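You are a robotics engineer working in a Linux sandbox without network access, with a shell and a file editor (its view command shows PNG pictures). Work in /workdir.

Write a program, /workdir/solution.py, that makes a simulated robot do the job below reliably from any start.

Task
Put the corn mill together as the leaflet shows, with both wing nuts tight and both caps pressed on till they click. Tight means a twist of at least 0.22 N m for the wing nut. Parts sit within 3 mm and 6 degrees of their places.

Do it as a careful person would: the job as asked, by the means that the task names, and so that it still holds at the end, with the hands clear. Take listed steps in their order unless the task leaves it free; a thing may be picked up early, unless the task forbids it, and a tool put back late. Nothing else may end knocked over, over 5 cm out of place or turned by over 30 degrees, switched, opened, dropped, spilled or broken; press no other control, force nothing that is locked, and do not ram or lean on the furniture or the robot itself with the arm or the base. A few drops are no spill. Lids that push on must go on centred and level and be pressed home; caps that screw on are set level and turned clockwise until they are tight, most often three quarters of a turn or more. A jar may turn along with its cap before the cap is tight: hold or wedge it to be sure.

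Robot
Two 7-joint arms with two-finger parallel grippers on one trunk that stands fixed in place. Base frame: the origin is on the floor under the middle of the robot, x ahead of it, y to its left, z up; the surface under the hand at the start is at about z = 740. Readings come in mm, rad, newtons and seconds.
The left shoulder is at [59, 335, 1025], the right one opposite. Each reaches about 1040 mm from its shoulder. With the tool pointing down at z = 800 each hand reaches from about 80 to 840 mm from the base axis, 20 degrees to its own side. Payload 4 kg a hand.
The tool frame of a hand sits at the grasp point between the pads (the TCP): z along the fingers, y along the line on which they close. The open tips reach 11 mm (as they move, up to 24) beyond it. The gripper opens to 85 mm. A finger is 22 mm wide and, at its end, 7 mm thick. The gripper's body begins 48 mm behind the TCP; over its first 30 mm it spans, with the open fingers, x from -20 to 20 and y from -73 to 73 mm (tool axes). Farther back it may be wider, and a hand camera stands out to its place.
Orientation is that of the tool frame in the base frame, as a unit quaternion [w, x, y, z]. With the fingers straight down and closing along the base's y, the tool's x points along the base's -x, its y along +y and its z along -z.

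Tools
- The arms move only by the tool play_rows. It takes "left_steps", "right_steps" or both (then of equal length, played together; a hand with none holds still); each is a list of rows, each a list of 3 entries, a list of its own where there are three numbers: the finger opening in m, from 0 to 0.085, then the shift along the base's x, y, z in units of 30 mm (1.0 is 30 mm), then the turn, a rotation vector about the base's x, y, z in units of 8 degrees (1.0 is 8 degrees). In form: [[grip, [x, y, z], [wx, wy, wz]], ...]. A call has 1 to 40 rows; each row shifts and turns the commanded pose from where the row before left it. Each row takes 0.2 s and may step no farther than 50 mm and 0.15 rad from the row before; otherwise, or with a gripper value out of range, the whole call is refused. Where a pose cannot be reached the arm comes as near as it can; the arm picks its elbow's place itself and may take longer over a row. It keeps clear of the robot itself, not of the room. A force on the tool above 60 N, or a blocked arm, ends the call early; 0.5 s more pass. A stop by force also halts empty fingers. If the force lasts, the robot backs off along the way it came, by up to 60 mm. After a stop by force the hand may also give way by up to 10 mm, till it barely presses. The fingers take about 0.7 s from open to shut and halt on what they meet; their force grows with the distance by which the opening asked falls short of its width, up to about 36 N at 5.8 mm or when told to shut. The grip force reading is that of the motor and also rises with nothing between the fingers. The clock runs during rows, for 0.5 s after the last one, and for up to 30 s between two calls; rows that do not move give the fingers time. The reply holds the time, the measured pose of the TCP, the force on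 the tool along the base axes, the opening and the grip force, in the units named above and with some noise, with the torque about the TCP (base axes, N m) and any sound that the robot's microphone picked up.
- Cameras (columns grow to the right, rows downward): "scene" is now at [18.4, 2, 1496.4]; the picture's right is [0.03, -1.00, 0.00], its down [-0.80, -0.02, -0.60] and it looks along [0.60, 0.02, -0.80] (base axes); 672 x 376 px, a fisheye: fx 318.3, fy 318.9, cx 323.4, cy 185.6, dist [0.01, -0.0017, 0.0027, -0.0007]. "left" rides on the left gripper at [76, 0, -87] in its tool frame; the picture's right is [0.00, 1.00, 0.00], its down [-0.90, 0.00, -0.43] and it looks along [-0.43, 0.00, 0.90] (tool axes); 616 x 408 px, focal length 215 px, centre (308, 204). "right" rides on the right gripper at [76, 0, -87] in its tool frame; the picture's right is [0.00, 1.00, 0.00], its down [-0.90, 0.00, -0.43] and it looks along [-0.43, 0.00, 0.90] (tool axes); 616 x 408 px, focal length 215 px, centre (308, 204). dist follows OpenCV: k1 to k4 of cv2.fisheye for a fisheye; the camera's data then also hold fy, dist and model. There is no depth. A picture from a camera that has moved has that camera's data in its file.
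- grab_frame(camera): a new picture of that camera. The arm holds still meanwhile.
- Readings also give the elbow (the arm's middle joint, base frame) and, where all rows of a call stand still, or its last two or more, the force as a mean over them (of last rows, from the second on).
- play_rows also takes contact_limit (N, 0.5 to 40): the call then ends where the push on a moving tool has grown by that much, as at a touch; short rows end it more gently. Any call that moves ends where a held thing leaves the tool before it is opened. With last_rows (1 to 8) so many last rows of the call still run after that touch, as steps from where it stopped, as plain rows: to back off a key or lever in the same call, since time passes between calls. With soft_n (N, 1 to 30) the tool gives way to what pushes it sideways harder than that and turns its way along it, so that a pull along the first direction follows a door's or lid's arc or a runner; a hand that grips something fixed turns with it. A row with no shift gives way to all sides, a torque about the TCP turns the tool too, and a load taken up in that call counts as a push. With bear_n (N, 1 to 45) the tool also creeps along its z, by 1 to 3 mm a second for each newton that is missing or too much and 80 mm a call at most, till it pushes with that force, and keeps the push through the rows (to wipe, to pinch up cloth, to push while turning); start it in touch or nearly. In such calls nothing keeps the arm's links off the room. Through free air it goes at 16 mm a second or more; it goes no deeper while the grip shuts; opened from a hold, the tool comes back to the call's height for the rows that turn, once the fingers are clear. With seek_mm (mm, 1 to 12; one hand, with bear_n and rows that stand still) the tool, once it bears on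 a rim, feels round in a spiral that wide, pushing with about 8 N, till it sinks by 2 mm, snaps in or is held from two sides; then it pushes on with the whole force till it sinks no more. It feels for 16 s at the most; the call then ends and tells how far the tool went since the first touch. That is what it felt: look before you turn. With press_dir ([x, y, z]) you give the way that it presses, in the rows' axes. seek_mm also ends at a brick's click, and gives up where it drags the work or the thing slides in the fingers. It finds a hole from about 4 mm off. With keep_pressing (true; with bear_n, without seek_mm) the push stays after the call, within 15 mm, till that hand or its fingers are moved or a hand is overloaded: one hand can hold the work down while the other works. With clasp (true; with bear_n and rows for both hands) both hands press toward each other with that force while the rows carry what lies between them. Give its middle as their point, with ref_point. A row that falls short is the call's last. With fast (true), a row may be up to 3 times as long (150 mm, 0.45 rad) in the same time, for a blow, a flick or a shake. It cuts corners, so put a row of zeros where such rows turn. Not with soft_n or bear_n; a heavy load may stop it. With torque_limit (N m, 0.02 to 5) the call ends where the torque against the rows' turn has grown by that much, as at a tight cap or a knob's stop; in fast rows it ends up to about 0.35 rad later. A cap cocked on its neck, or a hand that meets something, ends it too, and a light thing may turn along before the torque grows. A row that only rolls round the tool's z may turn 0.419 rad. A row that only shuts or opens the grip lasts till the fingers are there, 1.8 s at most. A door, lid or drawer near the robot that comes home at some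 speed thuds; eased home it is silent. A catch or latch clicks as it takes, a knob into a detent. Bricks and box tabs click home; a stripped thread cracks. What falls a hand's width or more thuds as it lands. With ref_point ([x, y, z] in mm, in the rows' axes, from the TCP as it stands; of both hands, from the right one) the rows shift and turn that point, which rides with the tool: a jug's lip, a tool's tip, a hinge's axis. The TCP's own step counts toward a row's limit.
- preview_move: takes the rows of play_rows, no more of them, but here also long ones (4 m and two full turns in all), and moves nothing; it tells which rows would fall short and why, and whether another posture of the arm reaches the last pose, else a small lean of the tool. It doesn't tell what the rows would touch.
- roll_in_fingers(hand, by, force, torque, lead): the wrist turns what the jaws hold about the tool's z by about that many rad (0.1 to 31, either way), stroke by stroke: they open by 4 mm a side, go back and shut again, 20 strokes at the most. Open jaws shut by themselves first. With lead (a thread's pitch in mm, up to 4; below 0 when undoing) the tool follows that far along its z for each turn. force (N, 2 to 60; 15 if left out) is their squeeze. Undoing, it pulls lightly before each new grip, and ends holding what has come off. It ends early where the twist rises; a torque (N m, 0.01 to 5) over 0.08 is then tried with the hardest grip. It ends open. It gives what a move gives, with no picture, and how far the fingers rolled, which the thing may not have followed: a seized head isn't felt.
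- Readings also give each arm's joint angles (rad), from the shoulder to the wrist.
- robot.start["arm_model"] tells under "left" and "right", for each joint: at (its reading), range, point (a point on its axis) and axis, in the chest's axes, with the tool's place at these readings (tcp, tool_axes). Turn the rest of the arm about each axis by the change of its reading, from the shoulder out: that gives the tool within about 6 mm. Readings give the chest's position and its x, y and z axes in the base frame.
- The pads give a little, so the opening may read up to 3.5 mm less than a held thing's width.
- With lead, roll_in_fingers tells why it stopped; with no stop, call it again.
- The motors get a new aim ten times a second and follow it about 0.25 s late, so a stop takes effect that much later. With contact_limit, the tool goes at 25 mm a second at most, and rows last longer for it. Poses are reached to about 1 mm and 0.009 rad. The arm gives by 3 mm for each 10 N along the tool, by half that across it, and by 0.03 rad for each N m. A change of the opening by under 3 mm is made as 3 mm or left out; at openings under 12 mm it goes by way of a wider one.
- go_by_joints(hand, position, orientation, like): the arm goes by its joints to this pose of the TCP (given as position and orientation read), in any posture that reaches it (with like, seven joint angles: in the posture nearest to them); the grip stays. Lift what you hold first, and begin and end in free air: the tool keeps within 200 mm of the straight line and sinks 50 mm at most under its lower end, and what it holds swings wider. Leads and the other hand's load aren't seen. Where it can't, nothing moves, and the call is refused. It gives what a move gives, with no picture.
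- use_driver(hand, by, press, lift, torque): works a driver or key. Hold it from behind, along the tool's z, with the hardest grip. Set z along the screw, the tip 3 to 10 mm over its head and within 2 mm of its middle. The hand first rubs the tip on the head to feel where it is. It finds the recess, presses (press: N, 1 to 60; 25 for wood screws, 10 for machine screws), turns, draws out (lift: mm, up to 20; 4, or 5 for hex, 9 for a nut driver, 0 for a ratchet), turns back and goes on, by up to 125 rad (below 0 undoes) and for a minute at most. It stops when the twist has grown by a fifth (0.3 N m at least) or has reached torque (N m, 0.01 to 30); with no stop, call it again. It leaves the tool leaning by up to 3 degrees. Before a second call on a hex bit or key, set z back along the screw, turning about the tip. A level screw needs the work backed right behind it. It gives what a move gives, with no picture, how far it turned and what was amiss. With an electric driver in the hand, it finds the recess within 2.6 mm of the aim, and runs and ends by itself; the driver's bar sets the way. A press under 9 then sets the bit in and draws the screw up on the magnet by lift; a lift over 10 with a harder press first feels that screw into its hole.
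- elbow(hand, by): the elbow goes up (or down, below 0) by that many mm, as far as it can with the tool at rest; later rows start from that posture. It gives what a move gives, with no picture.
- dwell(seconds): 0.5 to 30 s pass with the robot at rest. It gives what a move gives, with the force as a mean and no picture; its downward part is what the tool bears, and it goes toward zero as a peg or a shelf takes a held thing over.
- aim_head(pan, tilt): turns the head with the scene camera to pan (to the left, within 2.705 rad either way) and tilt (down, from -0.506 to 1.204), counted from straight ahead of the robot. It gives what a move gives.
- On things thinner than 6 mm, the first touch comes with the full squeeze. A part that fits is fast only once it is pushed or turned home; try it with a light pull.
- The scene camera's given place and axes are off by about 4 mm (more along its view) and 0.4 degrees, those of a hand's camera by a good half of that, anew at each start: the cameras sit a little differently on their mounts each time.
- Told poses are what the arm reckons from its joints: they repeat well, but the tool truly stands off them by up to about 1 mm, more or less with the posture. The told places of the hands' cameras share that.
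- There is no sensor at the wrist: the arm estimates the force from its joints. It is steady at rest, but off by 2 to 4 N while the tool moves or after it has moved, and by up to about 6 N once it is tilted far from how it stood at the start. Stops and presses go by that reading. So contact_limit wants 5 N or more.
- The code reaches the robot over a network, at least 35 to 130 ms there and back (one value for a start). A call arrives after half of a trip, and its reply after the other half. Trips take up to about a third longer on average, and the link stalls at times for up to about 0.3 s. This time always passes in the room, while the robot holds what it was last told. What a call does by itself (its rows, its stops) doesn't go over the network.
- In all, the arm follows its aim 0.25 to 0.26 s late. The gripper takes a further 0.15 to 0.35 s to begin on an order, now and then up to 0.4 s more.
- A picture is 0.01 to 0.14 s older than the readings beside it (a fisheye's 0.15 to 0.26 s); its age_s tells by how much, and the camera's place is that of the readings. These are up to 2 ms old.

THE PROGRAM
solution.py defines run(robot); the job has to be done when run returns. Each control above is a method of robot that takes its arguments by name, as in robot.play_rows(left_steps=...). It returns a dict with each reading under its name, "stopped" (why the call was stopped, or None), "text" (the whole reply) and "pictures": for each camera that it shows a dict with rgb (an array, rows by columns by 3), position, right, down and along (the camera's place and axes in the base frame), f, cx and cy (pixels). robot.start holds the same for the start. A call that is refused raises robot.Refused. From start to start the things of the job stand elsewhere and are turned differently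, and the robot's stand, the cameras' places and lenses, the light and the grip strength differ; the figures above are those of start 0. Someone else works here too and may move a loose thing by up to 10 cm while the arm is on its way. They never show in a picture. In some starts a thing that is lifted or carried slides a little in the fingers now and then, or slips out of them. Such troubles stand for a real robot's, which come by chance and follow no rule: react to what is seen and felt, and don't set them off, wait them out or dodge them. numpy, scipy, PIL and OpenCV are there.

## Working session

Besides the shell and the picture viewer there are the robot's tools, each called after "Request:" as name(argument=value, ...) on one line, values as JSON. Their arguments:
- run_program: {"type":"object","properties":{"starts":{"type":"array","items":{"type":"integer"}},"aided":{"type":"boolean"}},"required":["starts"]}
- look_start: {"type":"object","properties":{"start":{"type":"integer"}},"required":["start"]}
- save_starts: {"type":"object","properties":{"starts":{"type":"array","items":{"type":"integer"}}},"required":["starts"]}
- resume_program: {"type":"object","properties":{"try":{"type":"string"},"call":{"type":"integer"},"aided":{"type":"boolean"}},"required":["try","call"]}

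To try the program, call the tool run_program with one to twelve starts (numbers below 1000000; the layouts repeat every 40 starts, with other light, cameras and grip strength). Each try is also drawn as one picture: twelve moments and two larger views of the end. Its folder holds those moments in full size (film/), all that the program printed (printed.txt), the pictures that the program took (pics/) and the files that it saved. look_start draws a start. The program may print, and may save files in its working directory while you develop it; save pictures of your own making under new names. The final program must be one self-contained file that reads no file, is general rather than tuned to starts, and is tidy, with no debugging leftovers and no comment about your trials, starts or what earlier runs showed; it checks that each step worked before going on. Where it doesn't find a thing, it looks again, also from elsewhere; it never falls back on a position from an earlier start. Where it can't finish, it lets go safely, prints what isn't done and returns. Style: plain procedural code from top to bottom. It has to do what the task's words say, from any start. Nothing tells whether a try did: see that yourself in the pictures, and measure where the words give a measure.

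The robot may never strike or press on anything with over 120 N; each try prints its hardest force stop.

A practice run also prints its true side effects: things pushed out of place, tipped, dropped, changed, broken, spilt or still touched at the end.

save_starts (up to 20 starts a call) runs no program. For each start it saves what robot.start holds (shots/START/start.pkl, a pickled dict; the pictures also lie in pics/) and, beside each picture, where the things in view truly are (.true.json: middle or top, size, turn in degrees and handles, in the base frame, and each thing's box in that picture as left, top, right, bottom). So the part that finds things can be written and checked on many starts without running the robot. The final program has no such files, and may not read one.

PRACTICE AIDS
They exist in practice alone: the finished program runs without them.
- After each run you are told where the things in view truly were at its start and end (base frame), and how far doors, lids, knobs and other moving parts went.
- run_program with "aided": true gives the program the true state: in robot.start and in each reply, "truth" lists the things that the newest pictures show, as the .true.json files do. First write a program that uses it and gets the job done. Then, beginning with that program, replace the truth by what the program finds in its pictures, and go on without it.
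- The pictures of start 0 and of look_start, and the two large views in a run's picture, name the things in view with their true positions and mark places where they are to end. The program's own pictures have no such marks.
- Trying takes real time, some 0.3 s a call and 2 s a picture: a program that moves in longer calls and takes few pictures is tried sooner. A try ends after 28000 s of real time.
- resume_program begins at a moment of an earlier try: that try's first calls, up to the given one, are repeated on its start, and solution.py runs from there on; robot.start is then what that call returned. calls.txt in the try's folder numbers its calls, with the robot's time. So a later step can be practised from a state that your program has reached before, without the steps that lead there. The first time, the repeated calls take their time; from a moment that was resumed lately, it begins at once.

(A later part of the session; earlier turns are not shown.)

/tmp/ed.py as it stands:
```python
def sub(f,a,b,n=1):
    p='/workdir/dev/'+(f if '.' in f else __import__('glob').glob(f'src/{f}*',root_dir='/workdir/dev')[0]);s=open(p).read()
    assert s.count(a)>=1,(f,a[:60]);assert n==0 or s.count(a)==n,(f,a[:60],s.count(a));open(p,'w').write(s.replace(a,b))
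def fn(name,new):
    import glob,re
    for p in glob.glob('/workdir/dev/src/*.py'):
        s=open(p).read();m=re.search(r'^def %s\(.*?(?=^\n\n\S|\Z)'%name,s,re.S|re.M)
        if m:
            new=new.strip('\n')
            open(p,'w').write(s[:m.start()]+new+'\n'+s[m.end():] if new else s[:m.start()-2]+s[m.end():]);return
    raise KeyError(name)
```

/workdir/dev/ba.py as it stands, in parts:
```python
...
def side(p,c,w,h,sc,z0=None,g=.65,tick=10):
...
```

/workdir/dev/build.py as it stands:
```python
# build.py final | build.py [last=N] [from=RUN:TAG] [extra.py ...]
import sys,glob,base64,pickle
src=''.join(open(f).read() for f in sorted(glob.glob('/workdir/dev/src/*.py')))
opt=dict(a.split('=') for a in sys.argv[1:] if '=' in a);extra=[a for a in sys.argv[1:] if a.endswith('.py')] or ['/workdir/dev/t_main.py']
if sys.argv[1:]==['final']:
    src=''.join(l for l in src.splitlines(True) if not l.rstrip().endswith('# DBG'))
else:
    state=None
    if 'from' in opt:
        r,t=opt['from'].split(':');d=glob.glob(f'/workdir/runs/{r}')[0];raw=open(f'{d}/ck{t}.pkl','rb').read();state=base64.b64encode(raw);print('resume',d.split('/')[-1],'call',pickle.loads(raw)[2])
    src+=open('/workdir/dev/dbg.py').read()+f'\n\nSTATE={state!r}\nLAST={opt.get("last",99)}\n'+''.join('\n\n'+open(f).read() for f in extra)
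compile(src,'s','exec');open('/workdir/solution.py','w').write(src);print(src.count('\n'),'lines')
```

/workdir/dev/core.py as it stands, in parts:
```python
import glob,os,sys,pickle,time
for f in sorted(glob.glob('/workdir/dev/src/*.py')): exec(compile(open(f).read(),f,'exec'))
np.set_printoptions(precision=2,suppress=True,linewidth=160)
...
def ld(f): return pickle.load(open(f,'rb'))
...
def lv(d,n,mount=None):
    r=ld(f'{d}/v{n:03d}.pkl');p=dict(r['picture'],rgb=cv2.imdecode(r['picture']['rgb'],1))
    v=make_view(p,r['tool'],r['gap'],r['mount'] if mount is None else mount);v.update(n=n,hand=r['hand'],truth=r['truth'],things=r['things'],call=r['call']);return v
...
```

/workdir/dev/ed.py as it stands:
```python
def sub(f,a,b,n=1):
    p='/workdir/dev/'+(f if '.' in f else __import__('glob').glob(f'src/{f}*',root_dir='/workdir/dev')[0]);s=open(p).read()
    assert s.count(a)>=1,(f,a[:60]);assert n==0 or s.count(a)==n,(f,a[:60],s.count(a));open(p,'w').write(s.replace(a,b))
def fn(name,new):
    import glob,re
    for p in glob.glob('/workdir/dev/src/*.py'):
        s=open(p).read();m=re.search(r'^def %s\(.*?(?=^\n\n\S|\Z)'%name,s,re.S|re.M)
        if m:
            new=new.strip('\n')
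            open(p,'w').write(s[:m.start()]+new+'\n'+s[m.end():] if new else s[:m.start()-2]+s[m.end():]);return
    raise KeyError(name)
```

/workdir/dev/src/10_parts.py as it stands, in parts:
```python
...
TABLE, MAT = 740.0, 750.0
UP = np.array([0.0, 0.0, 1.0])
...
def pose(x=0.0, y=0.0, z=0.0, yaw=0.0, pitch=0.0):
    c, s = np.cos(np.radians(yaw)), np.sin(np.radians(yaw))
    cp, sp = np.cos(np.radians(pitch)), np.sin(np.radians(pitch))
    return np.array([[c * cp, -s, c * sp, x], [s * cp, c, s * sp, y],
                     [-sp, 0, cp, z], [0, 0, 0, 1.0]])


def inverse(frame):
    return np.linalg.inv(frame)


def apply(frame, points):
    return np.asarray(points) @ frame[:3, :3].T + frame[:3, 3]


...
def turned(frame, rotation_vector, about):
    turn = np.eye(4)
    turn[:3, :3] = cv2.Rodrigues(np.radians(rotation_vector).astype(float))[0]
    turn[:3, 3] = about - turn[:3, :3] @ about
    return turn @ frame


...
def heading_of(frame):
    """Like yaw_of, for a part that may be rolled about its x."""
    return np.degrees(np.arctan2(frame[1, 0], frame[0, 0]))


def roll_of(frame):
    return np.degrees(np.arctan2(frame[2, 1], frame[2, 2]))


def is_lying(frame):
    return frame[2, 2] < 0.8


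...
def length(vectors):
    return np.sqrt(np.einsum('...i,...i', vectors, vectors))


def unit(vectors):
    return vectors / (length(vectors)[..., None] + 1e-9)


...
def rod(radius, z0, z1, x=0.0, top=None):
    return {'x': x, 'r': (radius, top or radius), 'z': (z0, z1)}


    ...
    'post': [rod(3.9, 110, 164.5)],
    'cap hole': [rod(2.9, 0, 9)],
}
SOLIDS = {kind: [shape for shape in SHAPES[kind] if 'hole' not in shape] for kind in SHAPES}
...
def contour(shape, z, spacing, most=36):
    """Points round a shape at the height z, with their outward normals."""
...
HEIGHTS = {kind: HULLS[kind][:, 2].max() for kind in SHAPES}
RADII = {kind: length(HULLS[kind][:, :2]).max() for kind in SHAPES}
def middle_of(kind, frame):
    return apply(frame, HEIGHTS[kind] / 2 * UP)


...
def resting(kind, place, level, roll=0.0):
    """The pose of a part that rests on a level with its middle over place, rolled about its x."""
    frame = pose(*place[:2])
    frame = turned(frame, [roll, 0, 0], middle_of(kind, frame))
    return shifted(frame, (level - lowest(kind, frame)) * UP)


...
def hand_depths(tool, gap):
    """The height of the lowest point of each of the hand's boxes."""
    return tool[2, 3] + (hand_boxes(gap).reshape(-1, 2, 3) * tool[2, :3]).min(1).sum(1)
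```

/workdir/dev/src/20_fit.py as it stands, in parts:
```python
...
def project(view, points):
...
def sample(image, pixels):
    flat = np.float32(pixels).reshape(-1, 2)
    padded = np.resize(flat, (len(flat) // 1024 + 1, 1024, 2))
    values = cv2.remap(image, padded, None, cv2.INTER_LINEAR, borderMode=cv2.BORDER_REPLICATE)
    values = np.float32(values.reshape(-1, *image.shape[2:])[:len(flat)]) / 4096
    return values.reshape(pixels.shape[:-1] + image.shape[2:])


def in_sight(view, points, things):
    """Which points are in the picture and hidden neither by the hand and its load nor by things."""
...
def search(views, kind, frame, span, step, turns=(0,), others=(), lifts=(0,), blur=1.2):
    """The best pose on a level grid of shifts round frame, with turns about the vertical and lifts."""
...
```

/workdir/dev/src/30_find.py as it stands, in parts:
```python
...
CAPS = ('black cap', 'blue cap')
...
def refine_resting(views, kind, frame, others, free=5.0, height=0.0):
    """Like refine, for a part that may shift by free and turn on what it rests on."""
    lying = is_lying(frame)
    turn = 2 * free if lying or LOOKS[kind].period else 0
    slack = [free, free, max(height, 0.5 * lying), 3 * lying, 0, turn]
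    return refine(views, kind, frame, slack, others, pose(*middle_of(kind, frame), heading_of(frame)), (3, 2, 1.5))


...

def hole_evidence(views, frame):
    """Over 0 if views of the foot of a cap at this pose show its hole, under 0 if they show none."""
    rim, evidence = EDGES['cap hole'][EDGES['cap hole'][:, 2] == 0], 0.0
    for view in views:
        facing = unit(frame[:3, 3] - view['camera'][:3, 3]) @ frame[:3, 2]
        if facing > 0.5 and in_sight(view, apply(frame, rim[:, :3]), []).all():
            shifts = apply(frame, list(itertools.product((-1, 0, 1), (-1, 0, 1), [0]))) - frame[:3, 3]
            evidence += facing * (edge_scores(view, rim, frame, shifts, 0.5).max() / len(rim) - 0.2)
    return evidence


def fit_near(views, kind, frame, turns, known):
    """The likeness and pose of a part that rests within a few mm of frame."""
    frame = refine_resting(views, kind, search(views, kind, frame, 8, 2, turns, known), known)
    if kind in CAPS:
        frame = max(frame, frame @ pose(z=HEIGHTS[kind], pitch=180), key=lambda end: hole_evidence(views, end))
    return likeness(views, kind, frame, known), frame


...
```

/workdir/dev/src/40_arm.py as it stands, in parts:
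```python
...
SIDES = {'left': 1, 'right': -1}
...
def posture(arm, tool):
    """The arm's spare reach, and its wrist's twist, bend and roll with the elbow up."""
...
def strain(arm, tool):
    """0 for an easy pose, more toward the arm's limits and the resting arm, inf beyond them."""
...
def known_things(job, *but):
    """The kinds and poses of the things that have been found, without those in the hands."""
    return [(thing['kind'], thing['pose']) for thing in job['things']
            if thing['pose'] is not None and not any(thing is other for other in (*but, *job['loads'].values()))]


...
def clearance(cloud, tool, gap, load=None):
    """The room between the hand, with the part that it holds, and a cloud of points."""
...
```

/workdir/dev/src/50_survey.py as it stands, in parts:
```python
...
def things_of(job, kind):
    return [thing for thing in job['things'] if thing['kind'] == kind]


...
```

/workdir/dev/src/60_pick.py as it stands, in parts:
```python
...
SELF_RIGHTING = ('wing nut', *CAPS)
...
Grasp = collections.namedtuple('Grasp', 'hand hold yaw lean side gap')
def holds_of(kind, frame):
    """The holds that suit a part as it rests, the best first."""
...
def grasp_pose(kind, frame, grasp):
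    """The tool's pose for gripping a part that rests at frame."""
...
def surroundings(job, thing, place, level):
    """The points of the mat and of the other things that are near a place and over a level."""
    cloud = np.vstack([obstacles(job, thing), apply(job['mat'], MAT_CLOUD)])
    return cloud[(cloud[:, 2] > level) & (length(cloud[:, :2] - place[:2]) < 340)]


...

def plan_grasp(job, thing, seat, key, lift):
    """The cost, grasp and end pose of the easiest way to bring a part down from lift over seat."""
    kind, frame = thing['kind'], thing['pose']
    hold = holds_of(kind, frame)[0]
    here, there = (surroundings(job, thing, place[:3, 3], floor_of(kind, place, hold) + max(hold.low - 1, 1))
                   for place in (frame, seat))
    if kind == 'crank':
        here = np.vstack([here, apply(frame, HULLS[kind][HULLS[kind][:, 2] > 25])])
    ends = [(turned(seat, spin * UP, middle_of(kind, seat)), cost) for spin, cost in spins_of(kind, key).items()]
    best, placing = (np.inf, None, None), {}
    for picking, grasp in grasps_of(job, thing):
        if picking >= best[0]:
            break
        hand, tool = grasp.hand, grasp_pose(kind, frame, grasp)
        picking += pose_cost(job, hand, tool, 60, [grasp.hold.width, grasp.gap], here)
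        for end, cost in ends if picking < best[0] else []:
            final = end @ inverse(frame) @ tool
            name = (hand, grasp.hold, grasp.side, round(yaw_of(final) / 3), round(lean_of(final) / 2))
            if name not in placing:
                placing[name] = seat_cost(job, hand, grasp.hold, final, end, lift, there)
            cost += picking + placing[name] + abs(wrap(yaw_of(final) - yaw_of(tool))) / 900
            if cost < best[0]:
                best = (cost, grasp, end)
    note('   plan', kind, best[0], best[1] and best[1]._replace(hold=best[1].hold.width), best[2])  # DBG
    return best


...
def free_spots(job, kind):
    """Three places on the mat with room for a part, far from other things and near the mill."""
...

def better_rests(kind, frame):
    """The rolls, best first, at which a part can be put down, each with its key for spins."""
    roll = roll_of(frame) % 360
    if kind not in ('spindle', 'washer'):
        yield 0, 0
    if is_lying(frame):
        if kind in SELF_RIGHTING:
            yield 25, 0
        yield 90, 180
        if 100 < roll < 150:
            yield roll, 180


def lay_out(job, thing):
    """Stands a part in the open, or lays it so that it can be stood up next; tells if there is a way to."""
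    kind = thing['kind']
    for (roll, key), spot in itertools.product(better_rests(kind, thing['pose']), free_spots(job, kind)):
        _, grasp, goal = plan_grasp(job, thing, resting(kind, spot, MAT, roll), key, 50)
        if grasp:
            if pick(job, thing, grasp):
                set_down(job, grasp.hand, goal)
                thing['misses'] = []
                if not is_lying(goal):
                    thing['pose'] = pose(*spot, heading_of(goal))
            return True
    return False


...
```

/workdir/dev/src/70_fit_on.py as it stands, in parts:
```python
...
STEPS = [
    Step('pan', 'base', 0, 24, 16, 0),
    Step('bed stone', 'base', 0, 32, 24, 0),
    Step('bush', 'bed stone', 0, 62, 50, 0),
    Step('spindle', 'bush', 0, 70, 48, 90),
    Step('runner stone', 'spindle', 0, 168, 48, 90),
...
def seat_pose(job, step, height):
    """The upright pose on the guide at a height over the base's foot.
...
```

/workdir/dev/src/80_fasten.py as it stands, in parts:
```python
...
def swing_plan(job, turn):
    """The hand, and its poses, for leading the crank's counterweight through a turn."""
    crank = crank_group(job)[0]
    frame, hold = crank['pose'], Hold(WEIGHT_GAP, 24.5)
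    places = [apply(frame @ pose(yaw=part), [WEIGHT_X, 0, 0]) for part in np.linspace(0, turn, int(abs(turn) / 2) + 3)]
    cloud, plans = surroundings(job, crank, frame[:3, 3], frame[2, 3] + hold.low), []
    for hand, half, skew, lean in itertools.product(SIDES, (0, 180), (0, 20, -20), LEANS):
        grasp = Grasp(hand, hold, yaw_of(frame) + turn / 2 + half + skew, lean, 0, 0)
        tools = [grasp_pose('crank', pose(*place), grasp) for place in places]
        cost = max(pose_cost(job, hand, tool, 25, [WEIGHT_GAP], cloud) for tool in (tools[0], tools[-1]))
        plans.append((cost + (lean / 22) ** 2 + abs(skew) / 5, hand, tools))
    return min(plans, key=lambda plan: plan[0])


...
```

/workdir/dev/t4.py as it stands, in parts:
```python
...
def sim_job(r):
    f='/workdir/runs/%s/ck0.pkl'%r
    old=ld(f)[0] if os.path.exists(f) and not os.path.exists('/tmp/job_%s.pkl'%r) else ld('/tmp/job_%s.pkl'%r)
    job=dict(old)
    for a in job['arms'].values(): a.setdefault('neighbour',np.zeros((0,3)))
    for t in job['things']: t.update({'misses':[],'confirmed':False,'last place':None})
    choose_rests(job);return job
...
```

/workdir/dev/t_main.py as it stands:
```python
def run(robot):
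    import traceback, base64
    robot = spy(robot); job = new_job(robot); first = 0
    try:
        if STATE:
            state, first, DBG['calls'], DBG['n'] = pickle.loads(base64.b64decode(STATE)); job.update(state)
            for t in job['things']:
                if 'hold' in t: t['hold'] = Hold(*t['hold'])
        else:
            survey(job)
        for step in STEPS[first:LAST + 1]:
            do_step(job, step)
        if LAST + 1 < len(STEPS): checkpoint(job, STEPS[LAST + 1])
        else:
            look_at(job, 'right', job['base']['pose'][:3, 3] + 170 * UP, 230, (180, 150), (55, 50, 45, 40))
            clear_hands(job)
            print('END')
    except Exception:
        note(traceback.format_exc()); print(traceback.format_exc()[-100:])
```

View /tmp/m.png

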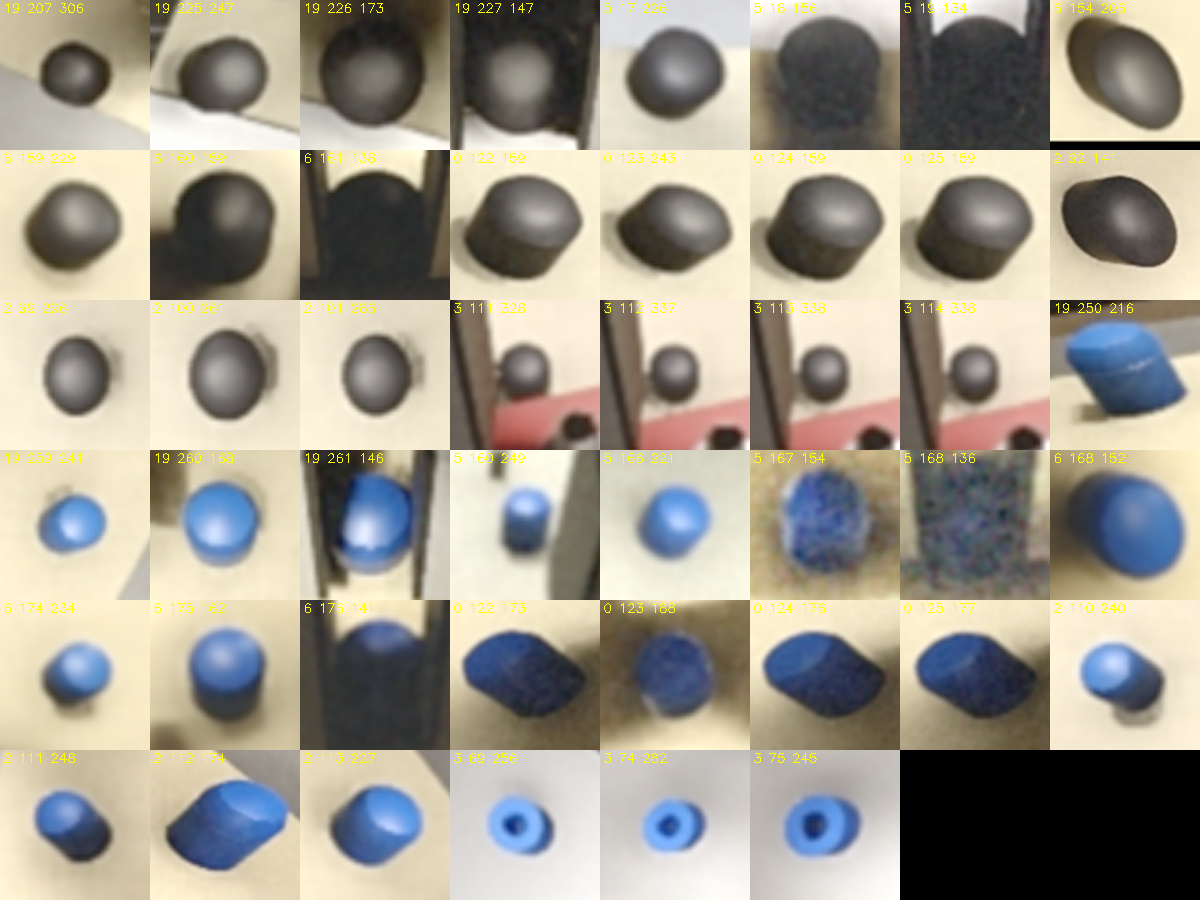

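```bash
cd /workdir/dev && export OMP_NUM_THREADS=1 && cat > /tmp/e.py <<'E'
import sys;sys.path.insert(0,'/workdir/dev')
from ed import *
sub('10',"""    'cap hole': [rod(2.9, 0, 9)],
""","")
fn('hole_evidence','''
def hole_evidence(views, kind, frame):
    """Over 0 if views of the foot of a cap at this pose show its dark hole, under 0 if they show none."""
    rings = [apply(frame, contour(rod(radius, 0, 1), 0, 2)[0]) for radius in (1.3, 0.65 * RADII[kind])]
    evidence = 0.0
    for view in views:
        facing = unit(frame[:3, 3] - view['camera'][:3, 3]) @ frame[:3, 2]
        if facing > 0.5 and in_sight(view, rings[1], []).all():
            inner, outer = (np.log(sample(view['rgb'], project(view, ring)).mean(1) + 0.05) for ring in rings)
            evidence += np.clip(np.percentile(outer, 20) - inner.min() - 0.06, -0.06, 0.3)
    return evidence
''')
sub('30',"hole_evidence(views, end))","hole_evidence(views, kind, end))")
E
python3 /tmp/e.py; cat > /tmp/c.py <<'E'
import sys;sys.path.insert(0,'/workdir/dev')
from core import *
for r in sys.argv[1:]:
  d='/workdir/runs/'+r
  job=ld(d+'/ck0.pkl')[0]
  for k in CAPS:
    f=things_of(job,k)[0]['pose'];out=[]
    if f is None: continue
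    for p in sorted(glob.glob(d+'/v*.pkl')):
        n=int(p[-7:-4]);q=ld(p)
        t=[t for t in q['things'] if t['kind']==k][0]
        if 'held' in t: break
        if length(q['tool'][:3,3]-f[:3,3])>(400 if f[2,3]<745 else 280): continue
        v=lv(d,n,job['mounts'][q['hand']])
        if not in_sight(v,middle_of(k,f)[None],known_things(q|{'loads':{}},t)).all(): continue
        g=refine_resting([v],k,search([v],k,f,8,2),[])
        e=hole_evidence([v],k,g@pose(z=HEIGHTS[k],pitch=180))
        if e: out.append('%d:%.2f'%(length(v['camera'][:3,3]-f[:3,3]),e) if e>-.04 else '.')
    print(r,k,f[:3,3].round(),' '.join(out),flush=True)
E
python3 /tmp/c.py 023_start16 023_start19 023_start5 023_start6 021_start{0,2,3,4,7,8,9,13}
```

```text
023_start16 black cap [ 716. -121.  740.] 381:0.30 335:0.22 461:0.30 400:0.30 277:0.30 236:0.30 440:0.30 412:0.30 . 439:0.30 436:0.30 327:0.30 467:0.30 419:0.30 467:0.30 419:0.30 425:0.30 472:0.30 419:0.30 472:0.30 420:0.30 421:0.30 471:0.30 418:0.30 470:0.30 419:0.30 418:0.30 468:0.30 419:0.30 467:0.30 419:0.30 421:0.30
023_start16 blue cap [ 527. -260.  750.] . .
023_start19 black cap [ 765. -111.  750.] . . . . . . . . . . . . . . . . . . . . . . . . . . . . . . . . . . 331:0.00 331:-0.04 331:-0.04 . . . . .
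023_start19 blue cap [ 469. -269.  750.] . . . . . . . . . . . . . . . . . . . . . . . 204:-0.04 . . . . . . .
023_start5 black cap [670.  98. 750.] . . . . . . . . . .
023_start5 blue cap [ 559. -168.  750.] . . . . . . . . . . . . . . . . . . . . . . . . . . . . . . . . . . . . . 136:-0.00
023_start6 black cap [371. -34. 750.] . . . . . . . . . . . . . . . . . . . . . . . . . . . . . . . . . . . . . . . . . . 138:-0.03
023_start6 blue cap [ 449. -304.  750.] . . . . . . . . . . . . .
021_start0 black cap [ 514. -112.  750.] . . . . . . . . . . 219:-0.02 . . . . . . . . . . . . . . . . . . . . . . . . . . . .
021_start0 blue cap [ 549. -300.  750.] . . . . . . . . 193:-0.02 171:-0.00 . . . . . . . . . . . . . . . . . . . . . . . .
021_start2 black cap [436.  -5. 750.] . . . . . . . . . . . . . . . . . . . . . . . . . . . . . . . . . . . .
021_start2 blue cap [ 361. -236.  750.] . . . . . . . . . . . . . . . . . . . .
021_start3 black cap [547. -33. 750.] . . . . . . . . . . . . . . . . . . . . . . . . . . . . . . . . . . . . . . . . . . .
021_start3 blue cap [ 777. -240.  740.] 346:0.30 343:0.30 458:0.30 468:0.30 376:0.30 325:0.30 282:0.30 245:0.30 338:0.30 351:0.30 436:0.30 449:0.30 444:0.30 444:0.30 445:0.30 376:0.30 347:0.30 363:0.30 371:0.30 372:0.30 372:0.30
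021_start4 black cap [ 271. -106.  750.] . . .
021_start4 blue cap [ 546. -195.  750.] . . . . 209:0.02 . .
021_start7 black cap [425. -30. 750.] . . . . . . . . . . . . . . . . . . . . . . . . . . . . . . . . . . . . . . . . . . . . . . . . . . . . . . . . . . 157:-0.03 135:0.02
021_start7 blue cap [ 526. -306.  750.] . . . . . . . . . . . . . . . .
021_start8 black cap [483.  -9. 750.] . . . . . . . . . . . . . . . . . . . . .
021_start8 blue cap [ 415. -134.  750.] . . . . . . . . . . . . . . 151:-0.02 .
021_start9 black cap [389. -47. 750.] . . . . . . . . . . . . . . . . .
021_start9 blue cap [ 507. -177.  750.] . . . . .
021_start13 black cap [472. -68. 750.] . . . . . . . . . . . . . . . . . . . . . . . . . . .
021_start13 blue cap [ 395. -309.  750.] . . . . 221:0.12 . .
```

```bash
cd /workdir/dev && export OMP_NUM_THREADS=1 && python3 - <<'E'
from ed import *
sub('30',"inner.min() - 0.06, -0.06, 0.3)","inner.min() - 0.15, -0.15, 0.2)")
from core import *
for r,k in (('023_start16','black cap'),('021_start3','blue cap')):
    job=ld(f'/workdir/runs/{r}/ck0.pkl')[0];t=things_of(job,k)[0];t['pose']=t['pose']@pose(z=HEIGHTS[k],pitch=180);print(apply(inverse(job['mat']),t['pose'][:3,3]))
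    pickle.dump(job,open(f'/tmp/job_{r}.pkl','wb'))
job=ld(f'/workdir/runs/023_start6/ck0.pkl')[0];t=things_of(job,'blue cap')[0];t['pose']=turned(resting('blue cap',np.array([260,10.]),740,90),30*UP,np.array([260,10.,0]));print(apply(inverse(job['mat']),t['pose'][:3,3]))
pickle.dump(job,open(f'/tmp/job_023_start6.pkl','wb'))
E
python3 t4.py 023_start16 021_start3 023_start6; W=170 ./st 023_start6 18 70 | tail -50
```

```text
[222.02 129.79   5.  ]
[304.26 129.56   2.6 ]
[  64.9  -241.48   -2.9 ]
023_start16 [580.  98.] runne:l30/7 worm:l-30/7 hoppe:l-30/8 0 0 [black l lean 38 -> -52 roll 90] [black l lean 38 -> -52 roll 0] 0 0 20 s
021_start3 [642.  62.] runne:r-38/7 worm:r30/7 hoppe:r30/8 tube:r-30/6 wing :r20/6 0 wing :r-10/13 0 crank:l-20/6 0 blue :NONE 1 16 s
023_start6 [496.  91.] runne:l30/7 worm:l30/7 hoppe:l-30/8 wing :l10/6 0 [wing  r lean 20 -> -16 roll 90] [wing  l lean 38 -> -52 roll 0] 0 0 blue :NONE 0 19 s
   home 181 0.1416
   measured base 182 [0.34 0.18 0. ] <496.0 91.1 750.0 yaw -87.7> 0.7
   measured crank 182 [ 0.42 -0.26 -0.1 ] <-0.7 0.5 159.9 yaw -13.5 tilt 1.1> 0.24
   measured blue cap 182 [ 0.17 -0.03 0. ] <86.0 -21.3 225.3 yaw -13.5 tilt 1.1> 0.18
   home 182 0.05347
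TROUBLE the blue cap is not on its seat 183
   seek blue cap [479.49 3.77 750. ] [184, 185]
   seek blue cap [535.35 92.12 750. ] [186]
   seek blue cap [543.33 -97.71 750. ] [187, 188, 189]
   seek blue cap [345.52 84.14 750. ] [190, 191, 192] (0.9076 <264.8 13.4 740.0>)
   plan blue cap 5.078 (right 14.4 2.407 -10 0 34.4) <477.9 3.8 976.0 yaw 2.3>
   sight blue cap [193] 0.81 [0.59] <266.6 13.7 740.0> [1.79 0.36 0. ]
      askew blue cap 0.6995 0.8155 4.018 <265.4 12.8 742.4 yaw 0.6 tilt 12.8>
   sight blue cap [193, 194] 0.7 [0.6 0.43] <266.2 14.0 740.0> [-0.41 0.3 0. ]
   missed blue cap 18.9 [-0.23 -0.52 -0.13] 195
   plan blue cap 8.345 (right 14.4 182.4 10 0 34.4) <477.9 3.8 976.0 yaw 2.3>
   sight blue cap [196] 0.76 [0.56] <265.5 10.9 740.0> [-0.73 -3.1 0. ]
      askew blue cap 0.6012 0.6154 0.8634 <264.7 12.0 739.6 yaw 0.1 tilt 3.5>
   sight blue cap [196, 197] 0.67 [0.56 0.57] <259.9 9.9 747.2 yaw 124.9 tilt 90.5> [-5.59 -1.05 7.19]
   plan blue cap inf None None
   plan blue cap inf None None
   plan blue cap inf None None
   plan blue cap inf None None
   plan blue cap inf None None
   plan blue cap inf None None
   plan blue cap inf None None
   plan blue cap inf None None
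   plan blue cap inf None None
TROUBLE no hand can bring the blue cap to its place 198
   plan blue cap inf None None
   plan blue cap inf None None
   plan blue cap inf None None
   plan blue cap inf None None
   plan blue cap inf None None
   plan blue cap inf None None
   plan blue cap inf None None
   plan blue cap inf None None
   plan blue cap inf None None
TROUBLE no hand can bring the blue cap to its place 199
   plan blue cap inf None None
   plan blue cap inf None None
   plan blue cap inf None None
   plan blue cap inf None None
   plan blue cap inf None None
   plan blue cap inf None None
   plan blue cap inf None None
   plan blue cap inf None None
   plan blue cap inf None None
TROUBLE no hand can bring the blue cap to its place 200
Traceback (most recent call last):
```

```bash
cd /workdir/dev && export OMP_NUM_THREADS=1 && cat > /tmp/d.py <<'E'
import sys;sys.path.insert(0,'/workdir/dev')
from t4 import *
for r in ('021_start3','023_start6'):
    job=sim_job(r)
    for st in STEPS[:18]:
        t=[t for t in things_of(job,st.kind) if not t['fitted']][0];t['pose']=seat_pose(job,st,st.seat);t['fitted']=True
    t=things_of(job,'blue cap')[0];f=t['pose'];hold=holds_of('blue cap',f)[0];print(r,heading_of(f),roll_of(f),free_spots(job,'blue cap'),job['arms']['right']['shoulder'],job['arms']['left']['shoulder'],[job['arms']['right'][k] for k in('upper','fore','hand')])
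    cl=surroundings(job,t,f[:3,3],741)
    for h in SIDES:
      for y in (90,270):
        print(h,y,end=' ')
        for l in (-65,-52,-38,-20,0,20,38,45):
            tool=grasp_pose('blue cap',f,Grasp(h,hold,y,l,0,22));a=job['arms'][h]
            print('|%d: %.1f %s d%.0f c%.0f'%(l,strain(a,tool),np.round(posture(a,tool)).astype(int),hand_depths(tool,14)[2:].min()-740,clearance(cl,tool,22)),end='')
        print()
E
python3 /tmp/d.py
```

```text
021_start3 180.0 180.0 [array([482.8 ,  59.87, 750.  ]), array([481.06, 179.85, 750.  ]), array([504.83, -79.83, 750.  ])] [  59.93 -335.53 1024.8 ] [  57.27  334.37 1024.8 ] [np.float64(420.8150662702085), np.float64(314.4191151949894), np.float64(309.5001292406838)]
left 90 |-65: inf [-400   63  130  124] d10 c0|-52: inf [-365   52  124  128] d18 c6|-38: inf [-321   42  116  131] d26 c6|-20: inf [-257   29  105  131] d34 c6|0: inf [-187   14   93  129] d39 c7|20: inf [-123    3   81  122] d34 c6|38: inf [-77  21  73 112] d26 c6|45: inf [-64  29  70 107] d14 c6
left 270 |-65: inf [-49  53  67 -90] d10 c0|-52: inf [-55  37  68 -79] d18 c6|-38: inf [-77  21  73 -68] d26 c6|-20: inf [-123    3   81  -58] d34 c6|0: inf [-187   14   93  -51] d39 c7|20: inf [-257   29  105  -49] d34 c6|38: inf [-321   42  116  -49] d26 c6|45: inf [-343   47  120  -50] d14 c6
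right 90 |-65: inf [-20  48  99 106] d10 c0|-52: inf [ -2  37  96 102] d18 c6|-38: 2.4 [ 11  24  84 102] d26 c6|-20: 1.7 [18  6 78 92] d34 c6|0: 2.5 [10 14 83 80] d39 c7|20: inf [-11  33  98  76] d34 c6|38: inf [-39  50 103  71] d26 c6|45: inf [-52  56 105  70] d14 c6
right 270 |-65: inf [ -91   73  111 -112] d10 c0|-52: inf [ -65   62  107 -111] d18 c6|-38: inf [ -39   50  103 -109] d26 c6|-20: inf [ -11   33   98 -104] d34 c6|0: 2.5 [  10   14   83 -100] d39 c7|20: 1.7 [ 18   6  78 -88] d34 c6|38: 2.4 [ 11  24  84 -78] d26 c6|45: inf [  5  30  88 -76] d14 c6
023_start6 29.999999999999996 90.0 [array([335.53,  83.72, 750.  ]), array([330.49, 203.62, 750.  ]), array([361.39, -55.31, 750.  ])] [  60.3 -335.5 1024.7] [  64.3  326.7 1024.7] [np.float64(420.7625815112366), np.float64(314.4118636438517), np.float64(309.5002100160838)]
left 90 |-65: inf [577 152 149 140] d10 c-0|-52: inf [593 178 121 162] d18 c-0|-38: inf [555 171  67 164] d26 c-1|-20: inf [463 138  19 134] d34 c-3|0: 0.7 [354  31  28  29] d39 c-1|20: 0.0 [248  16  57  13] d34 c-0|38: 0.0 [159  12  82   9] d26 c-0|45: 0.0 [128  11  92   8] d14 c-2
left 270 |-65: inf [  51   10  119 -174] d10 c-5|-52: inf [  99   11  101 -173] d18 c-1|-38: inf [ 159   12   82 -171] d26 c-0|-20: 0.7 [ 248   16   57 -167] d34 c-0|0: 0.7 [ 354   31   28 -151] d39 c-1|20: inf [463 138  19 -46] d34 c-3|38: inf [555 171  67 -16] d26 c-1|45: inf [580 176  94 -15] d14 c-1
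right 90 |-65: inf [ 123   42  102 -166] d10 c-0|-52: inf [ 165   39   89 -167] d18 c-0|-38: inf [ 213   38   73 -166] d26 c-1|-20: 0.4 [ 275   36   53 -162] d34 c-3|0: 0.5 [ 336   29   29 -147] d39 c-1|20: inf [378  22  14 -83] d34 c-0|38: 0.9 [389  70  26 -21] d26 c-0|45: 0.3 [385  72  32 -12] d14 c-2
right 270 |-65: inf [352  69  51 179] d10 c-5|-52: inf [377  72  39 173] d18 c-1|-38: 1.1 [389  70  26 159] d26 c-0|-20: inf [378  22  14  97] d34 c-0|0: 0.5 [336  29  29  33] d39 c-1|20: 0.0 [275  36  53  18] d34 c-3|38: inf [213  38  73  14] d26 c-1|45: inf [188  39  81  13] d14 c-1
```

```bash
cd /workdir/dev && export OMP_NUM_THREADS=1 && cat > /tmp/e.py <<'E'
import sys;sys.path.insert(0,'/workdir/dev')
from ed import *
fn('better_rests','''
def better_rests(kind, frame):
    """The rolls, best first, at which a part can be put down, each with its key for spins."""
    if kind not in ('spindle', 'washer'):
        yield 0, 0
    if is_lying(frame):
        if kind in SELF_RIGHTING:
            yield 25, 0
        yield 90, 180
        yield roll_of(frame), 180


def plan_turning(job, thing, goal, key):
    """Like plan_grasp; a part that stands on its head can be tipped over toward any side."""
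    frame, plans = thing['pose'], []
    for turn in range(0, 360, 30 if frame[2, 2] < -0.95 and goal[2, 2] < 0.5 else 360):
        thing['pose'] = frame @ pose(yaw=turn)
        plans.append((*plan_grasp(job, thing, goal, key, 50), thing['pose']))
    *plan, thing['pose'] = cheapest(plans)
    return plan
''')
sub('60',"_, grasp, goal = plan_grasp(job, thing, resting(kind, spot, MAT, roll), key, 50)","_, grasp, goal = plan_turning(job, thing, resting(kind, spot, MAT, roll), key)")
sub('60','''def plan_grasp(job''','''def cheapest(plans):
    return min(plans, key=lambda plan: plan[0])


def plan_grasp(job''')
sub('80',"min(plans, key=lambda plan: plan[0])","cheapest(plans)")
sub('90',"min(plans, key=lambda plan: plan[0])","cheapest(plans)")
E
python3 /tmp/e.py; python3 t4.py 023_start16 021_start3; grep -h -B1 "slipped out" ../runs/0*/log.txt | grep -v TROUBLE | cut -c1-170; python3 build.py
```

```text
023_start16 [580.  98.] runne:l30/7 worm:l-30/7 hoppe:l-30/8 0 0 [black l lean 30 -> -60 roll 90] [black l lean 38 -> -52 roll 0] 0 0 19 s
021_start3 [642.  62.] runne:r-38/7 worm:r30/7 hoppe:r30/8 tube:r-30/6 wing :r20/6 0 wing :r-10/13 0 crank:l-20/6 0 [blue  l lean -45 -> 45 roll 90] [blue  l lean 25 -> -65 roll 0] 1 17 s
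    #121 230 l  [508.5 438.1 838.2] yaw -149.1 F [-0.6 -1.4 1.5] Tz -0.09 gap 4.4 | stopped in row 6 (left hand): the held thing left the tool; the commanded pose is now 
--
    #120 228.8 l  [325.7 504.6 925.4] yaw -131.7 F [-0.5 0.4 -0.8] Tz 0.2 gap 0 | stopped in row 4 (left hand): the held thing left the tool; the commanded pose is now th
--
    #233 457.1 r  [437.2 140. 951.5] yaw -19.1 F [ 0.4 -0.4 0.5] Tz 0 gap 0 | stopped in row 5 (right hand): the held thing left the tool; the commanded pose is now the m
--
    #199 399.3 l  [ 713.4 -113.8 1082.8] yaw 130.4 F [ 0.8 -1.2 2.2] Tz 0.07 gap 0 | heard: thud / stopped in row 7 (left hand): the held thing left the tool; the command
--
    #561 1417 r  [ 646.7 -282.9 954.7] yaw -31.7 F [ 0.7 -0.3 2. ] Tz 0.07 gap 0 | heard: thud / stopped in row 5 (right hand): the held thing left the tool; the commande
--
    #681 1724 l  [ 642.5 -150.4 821.3] yaw 82.8 F [2.1 1.6 2.2] Tz -0.07 gap 0 | stopped in row 6 (left hand): the held thing left the tool; the commanded pose is now the
2276 lines
```

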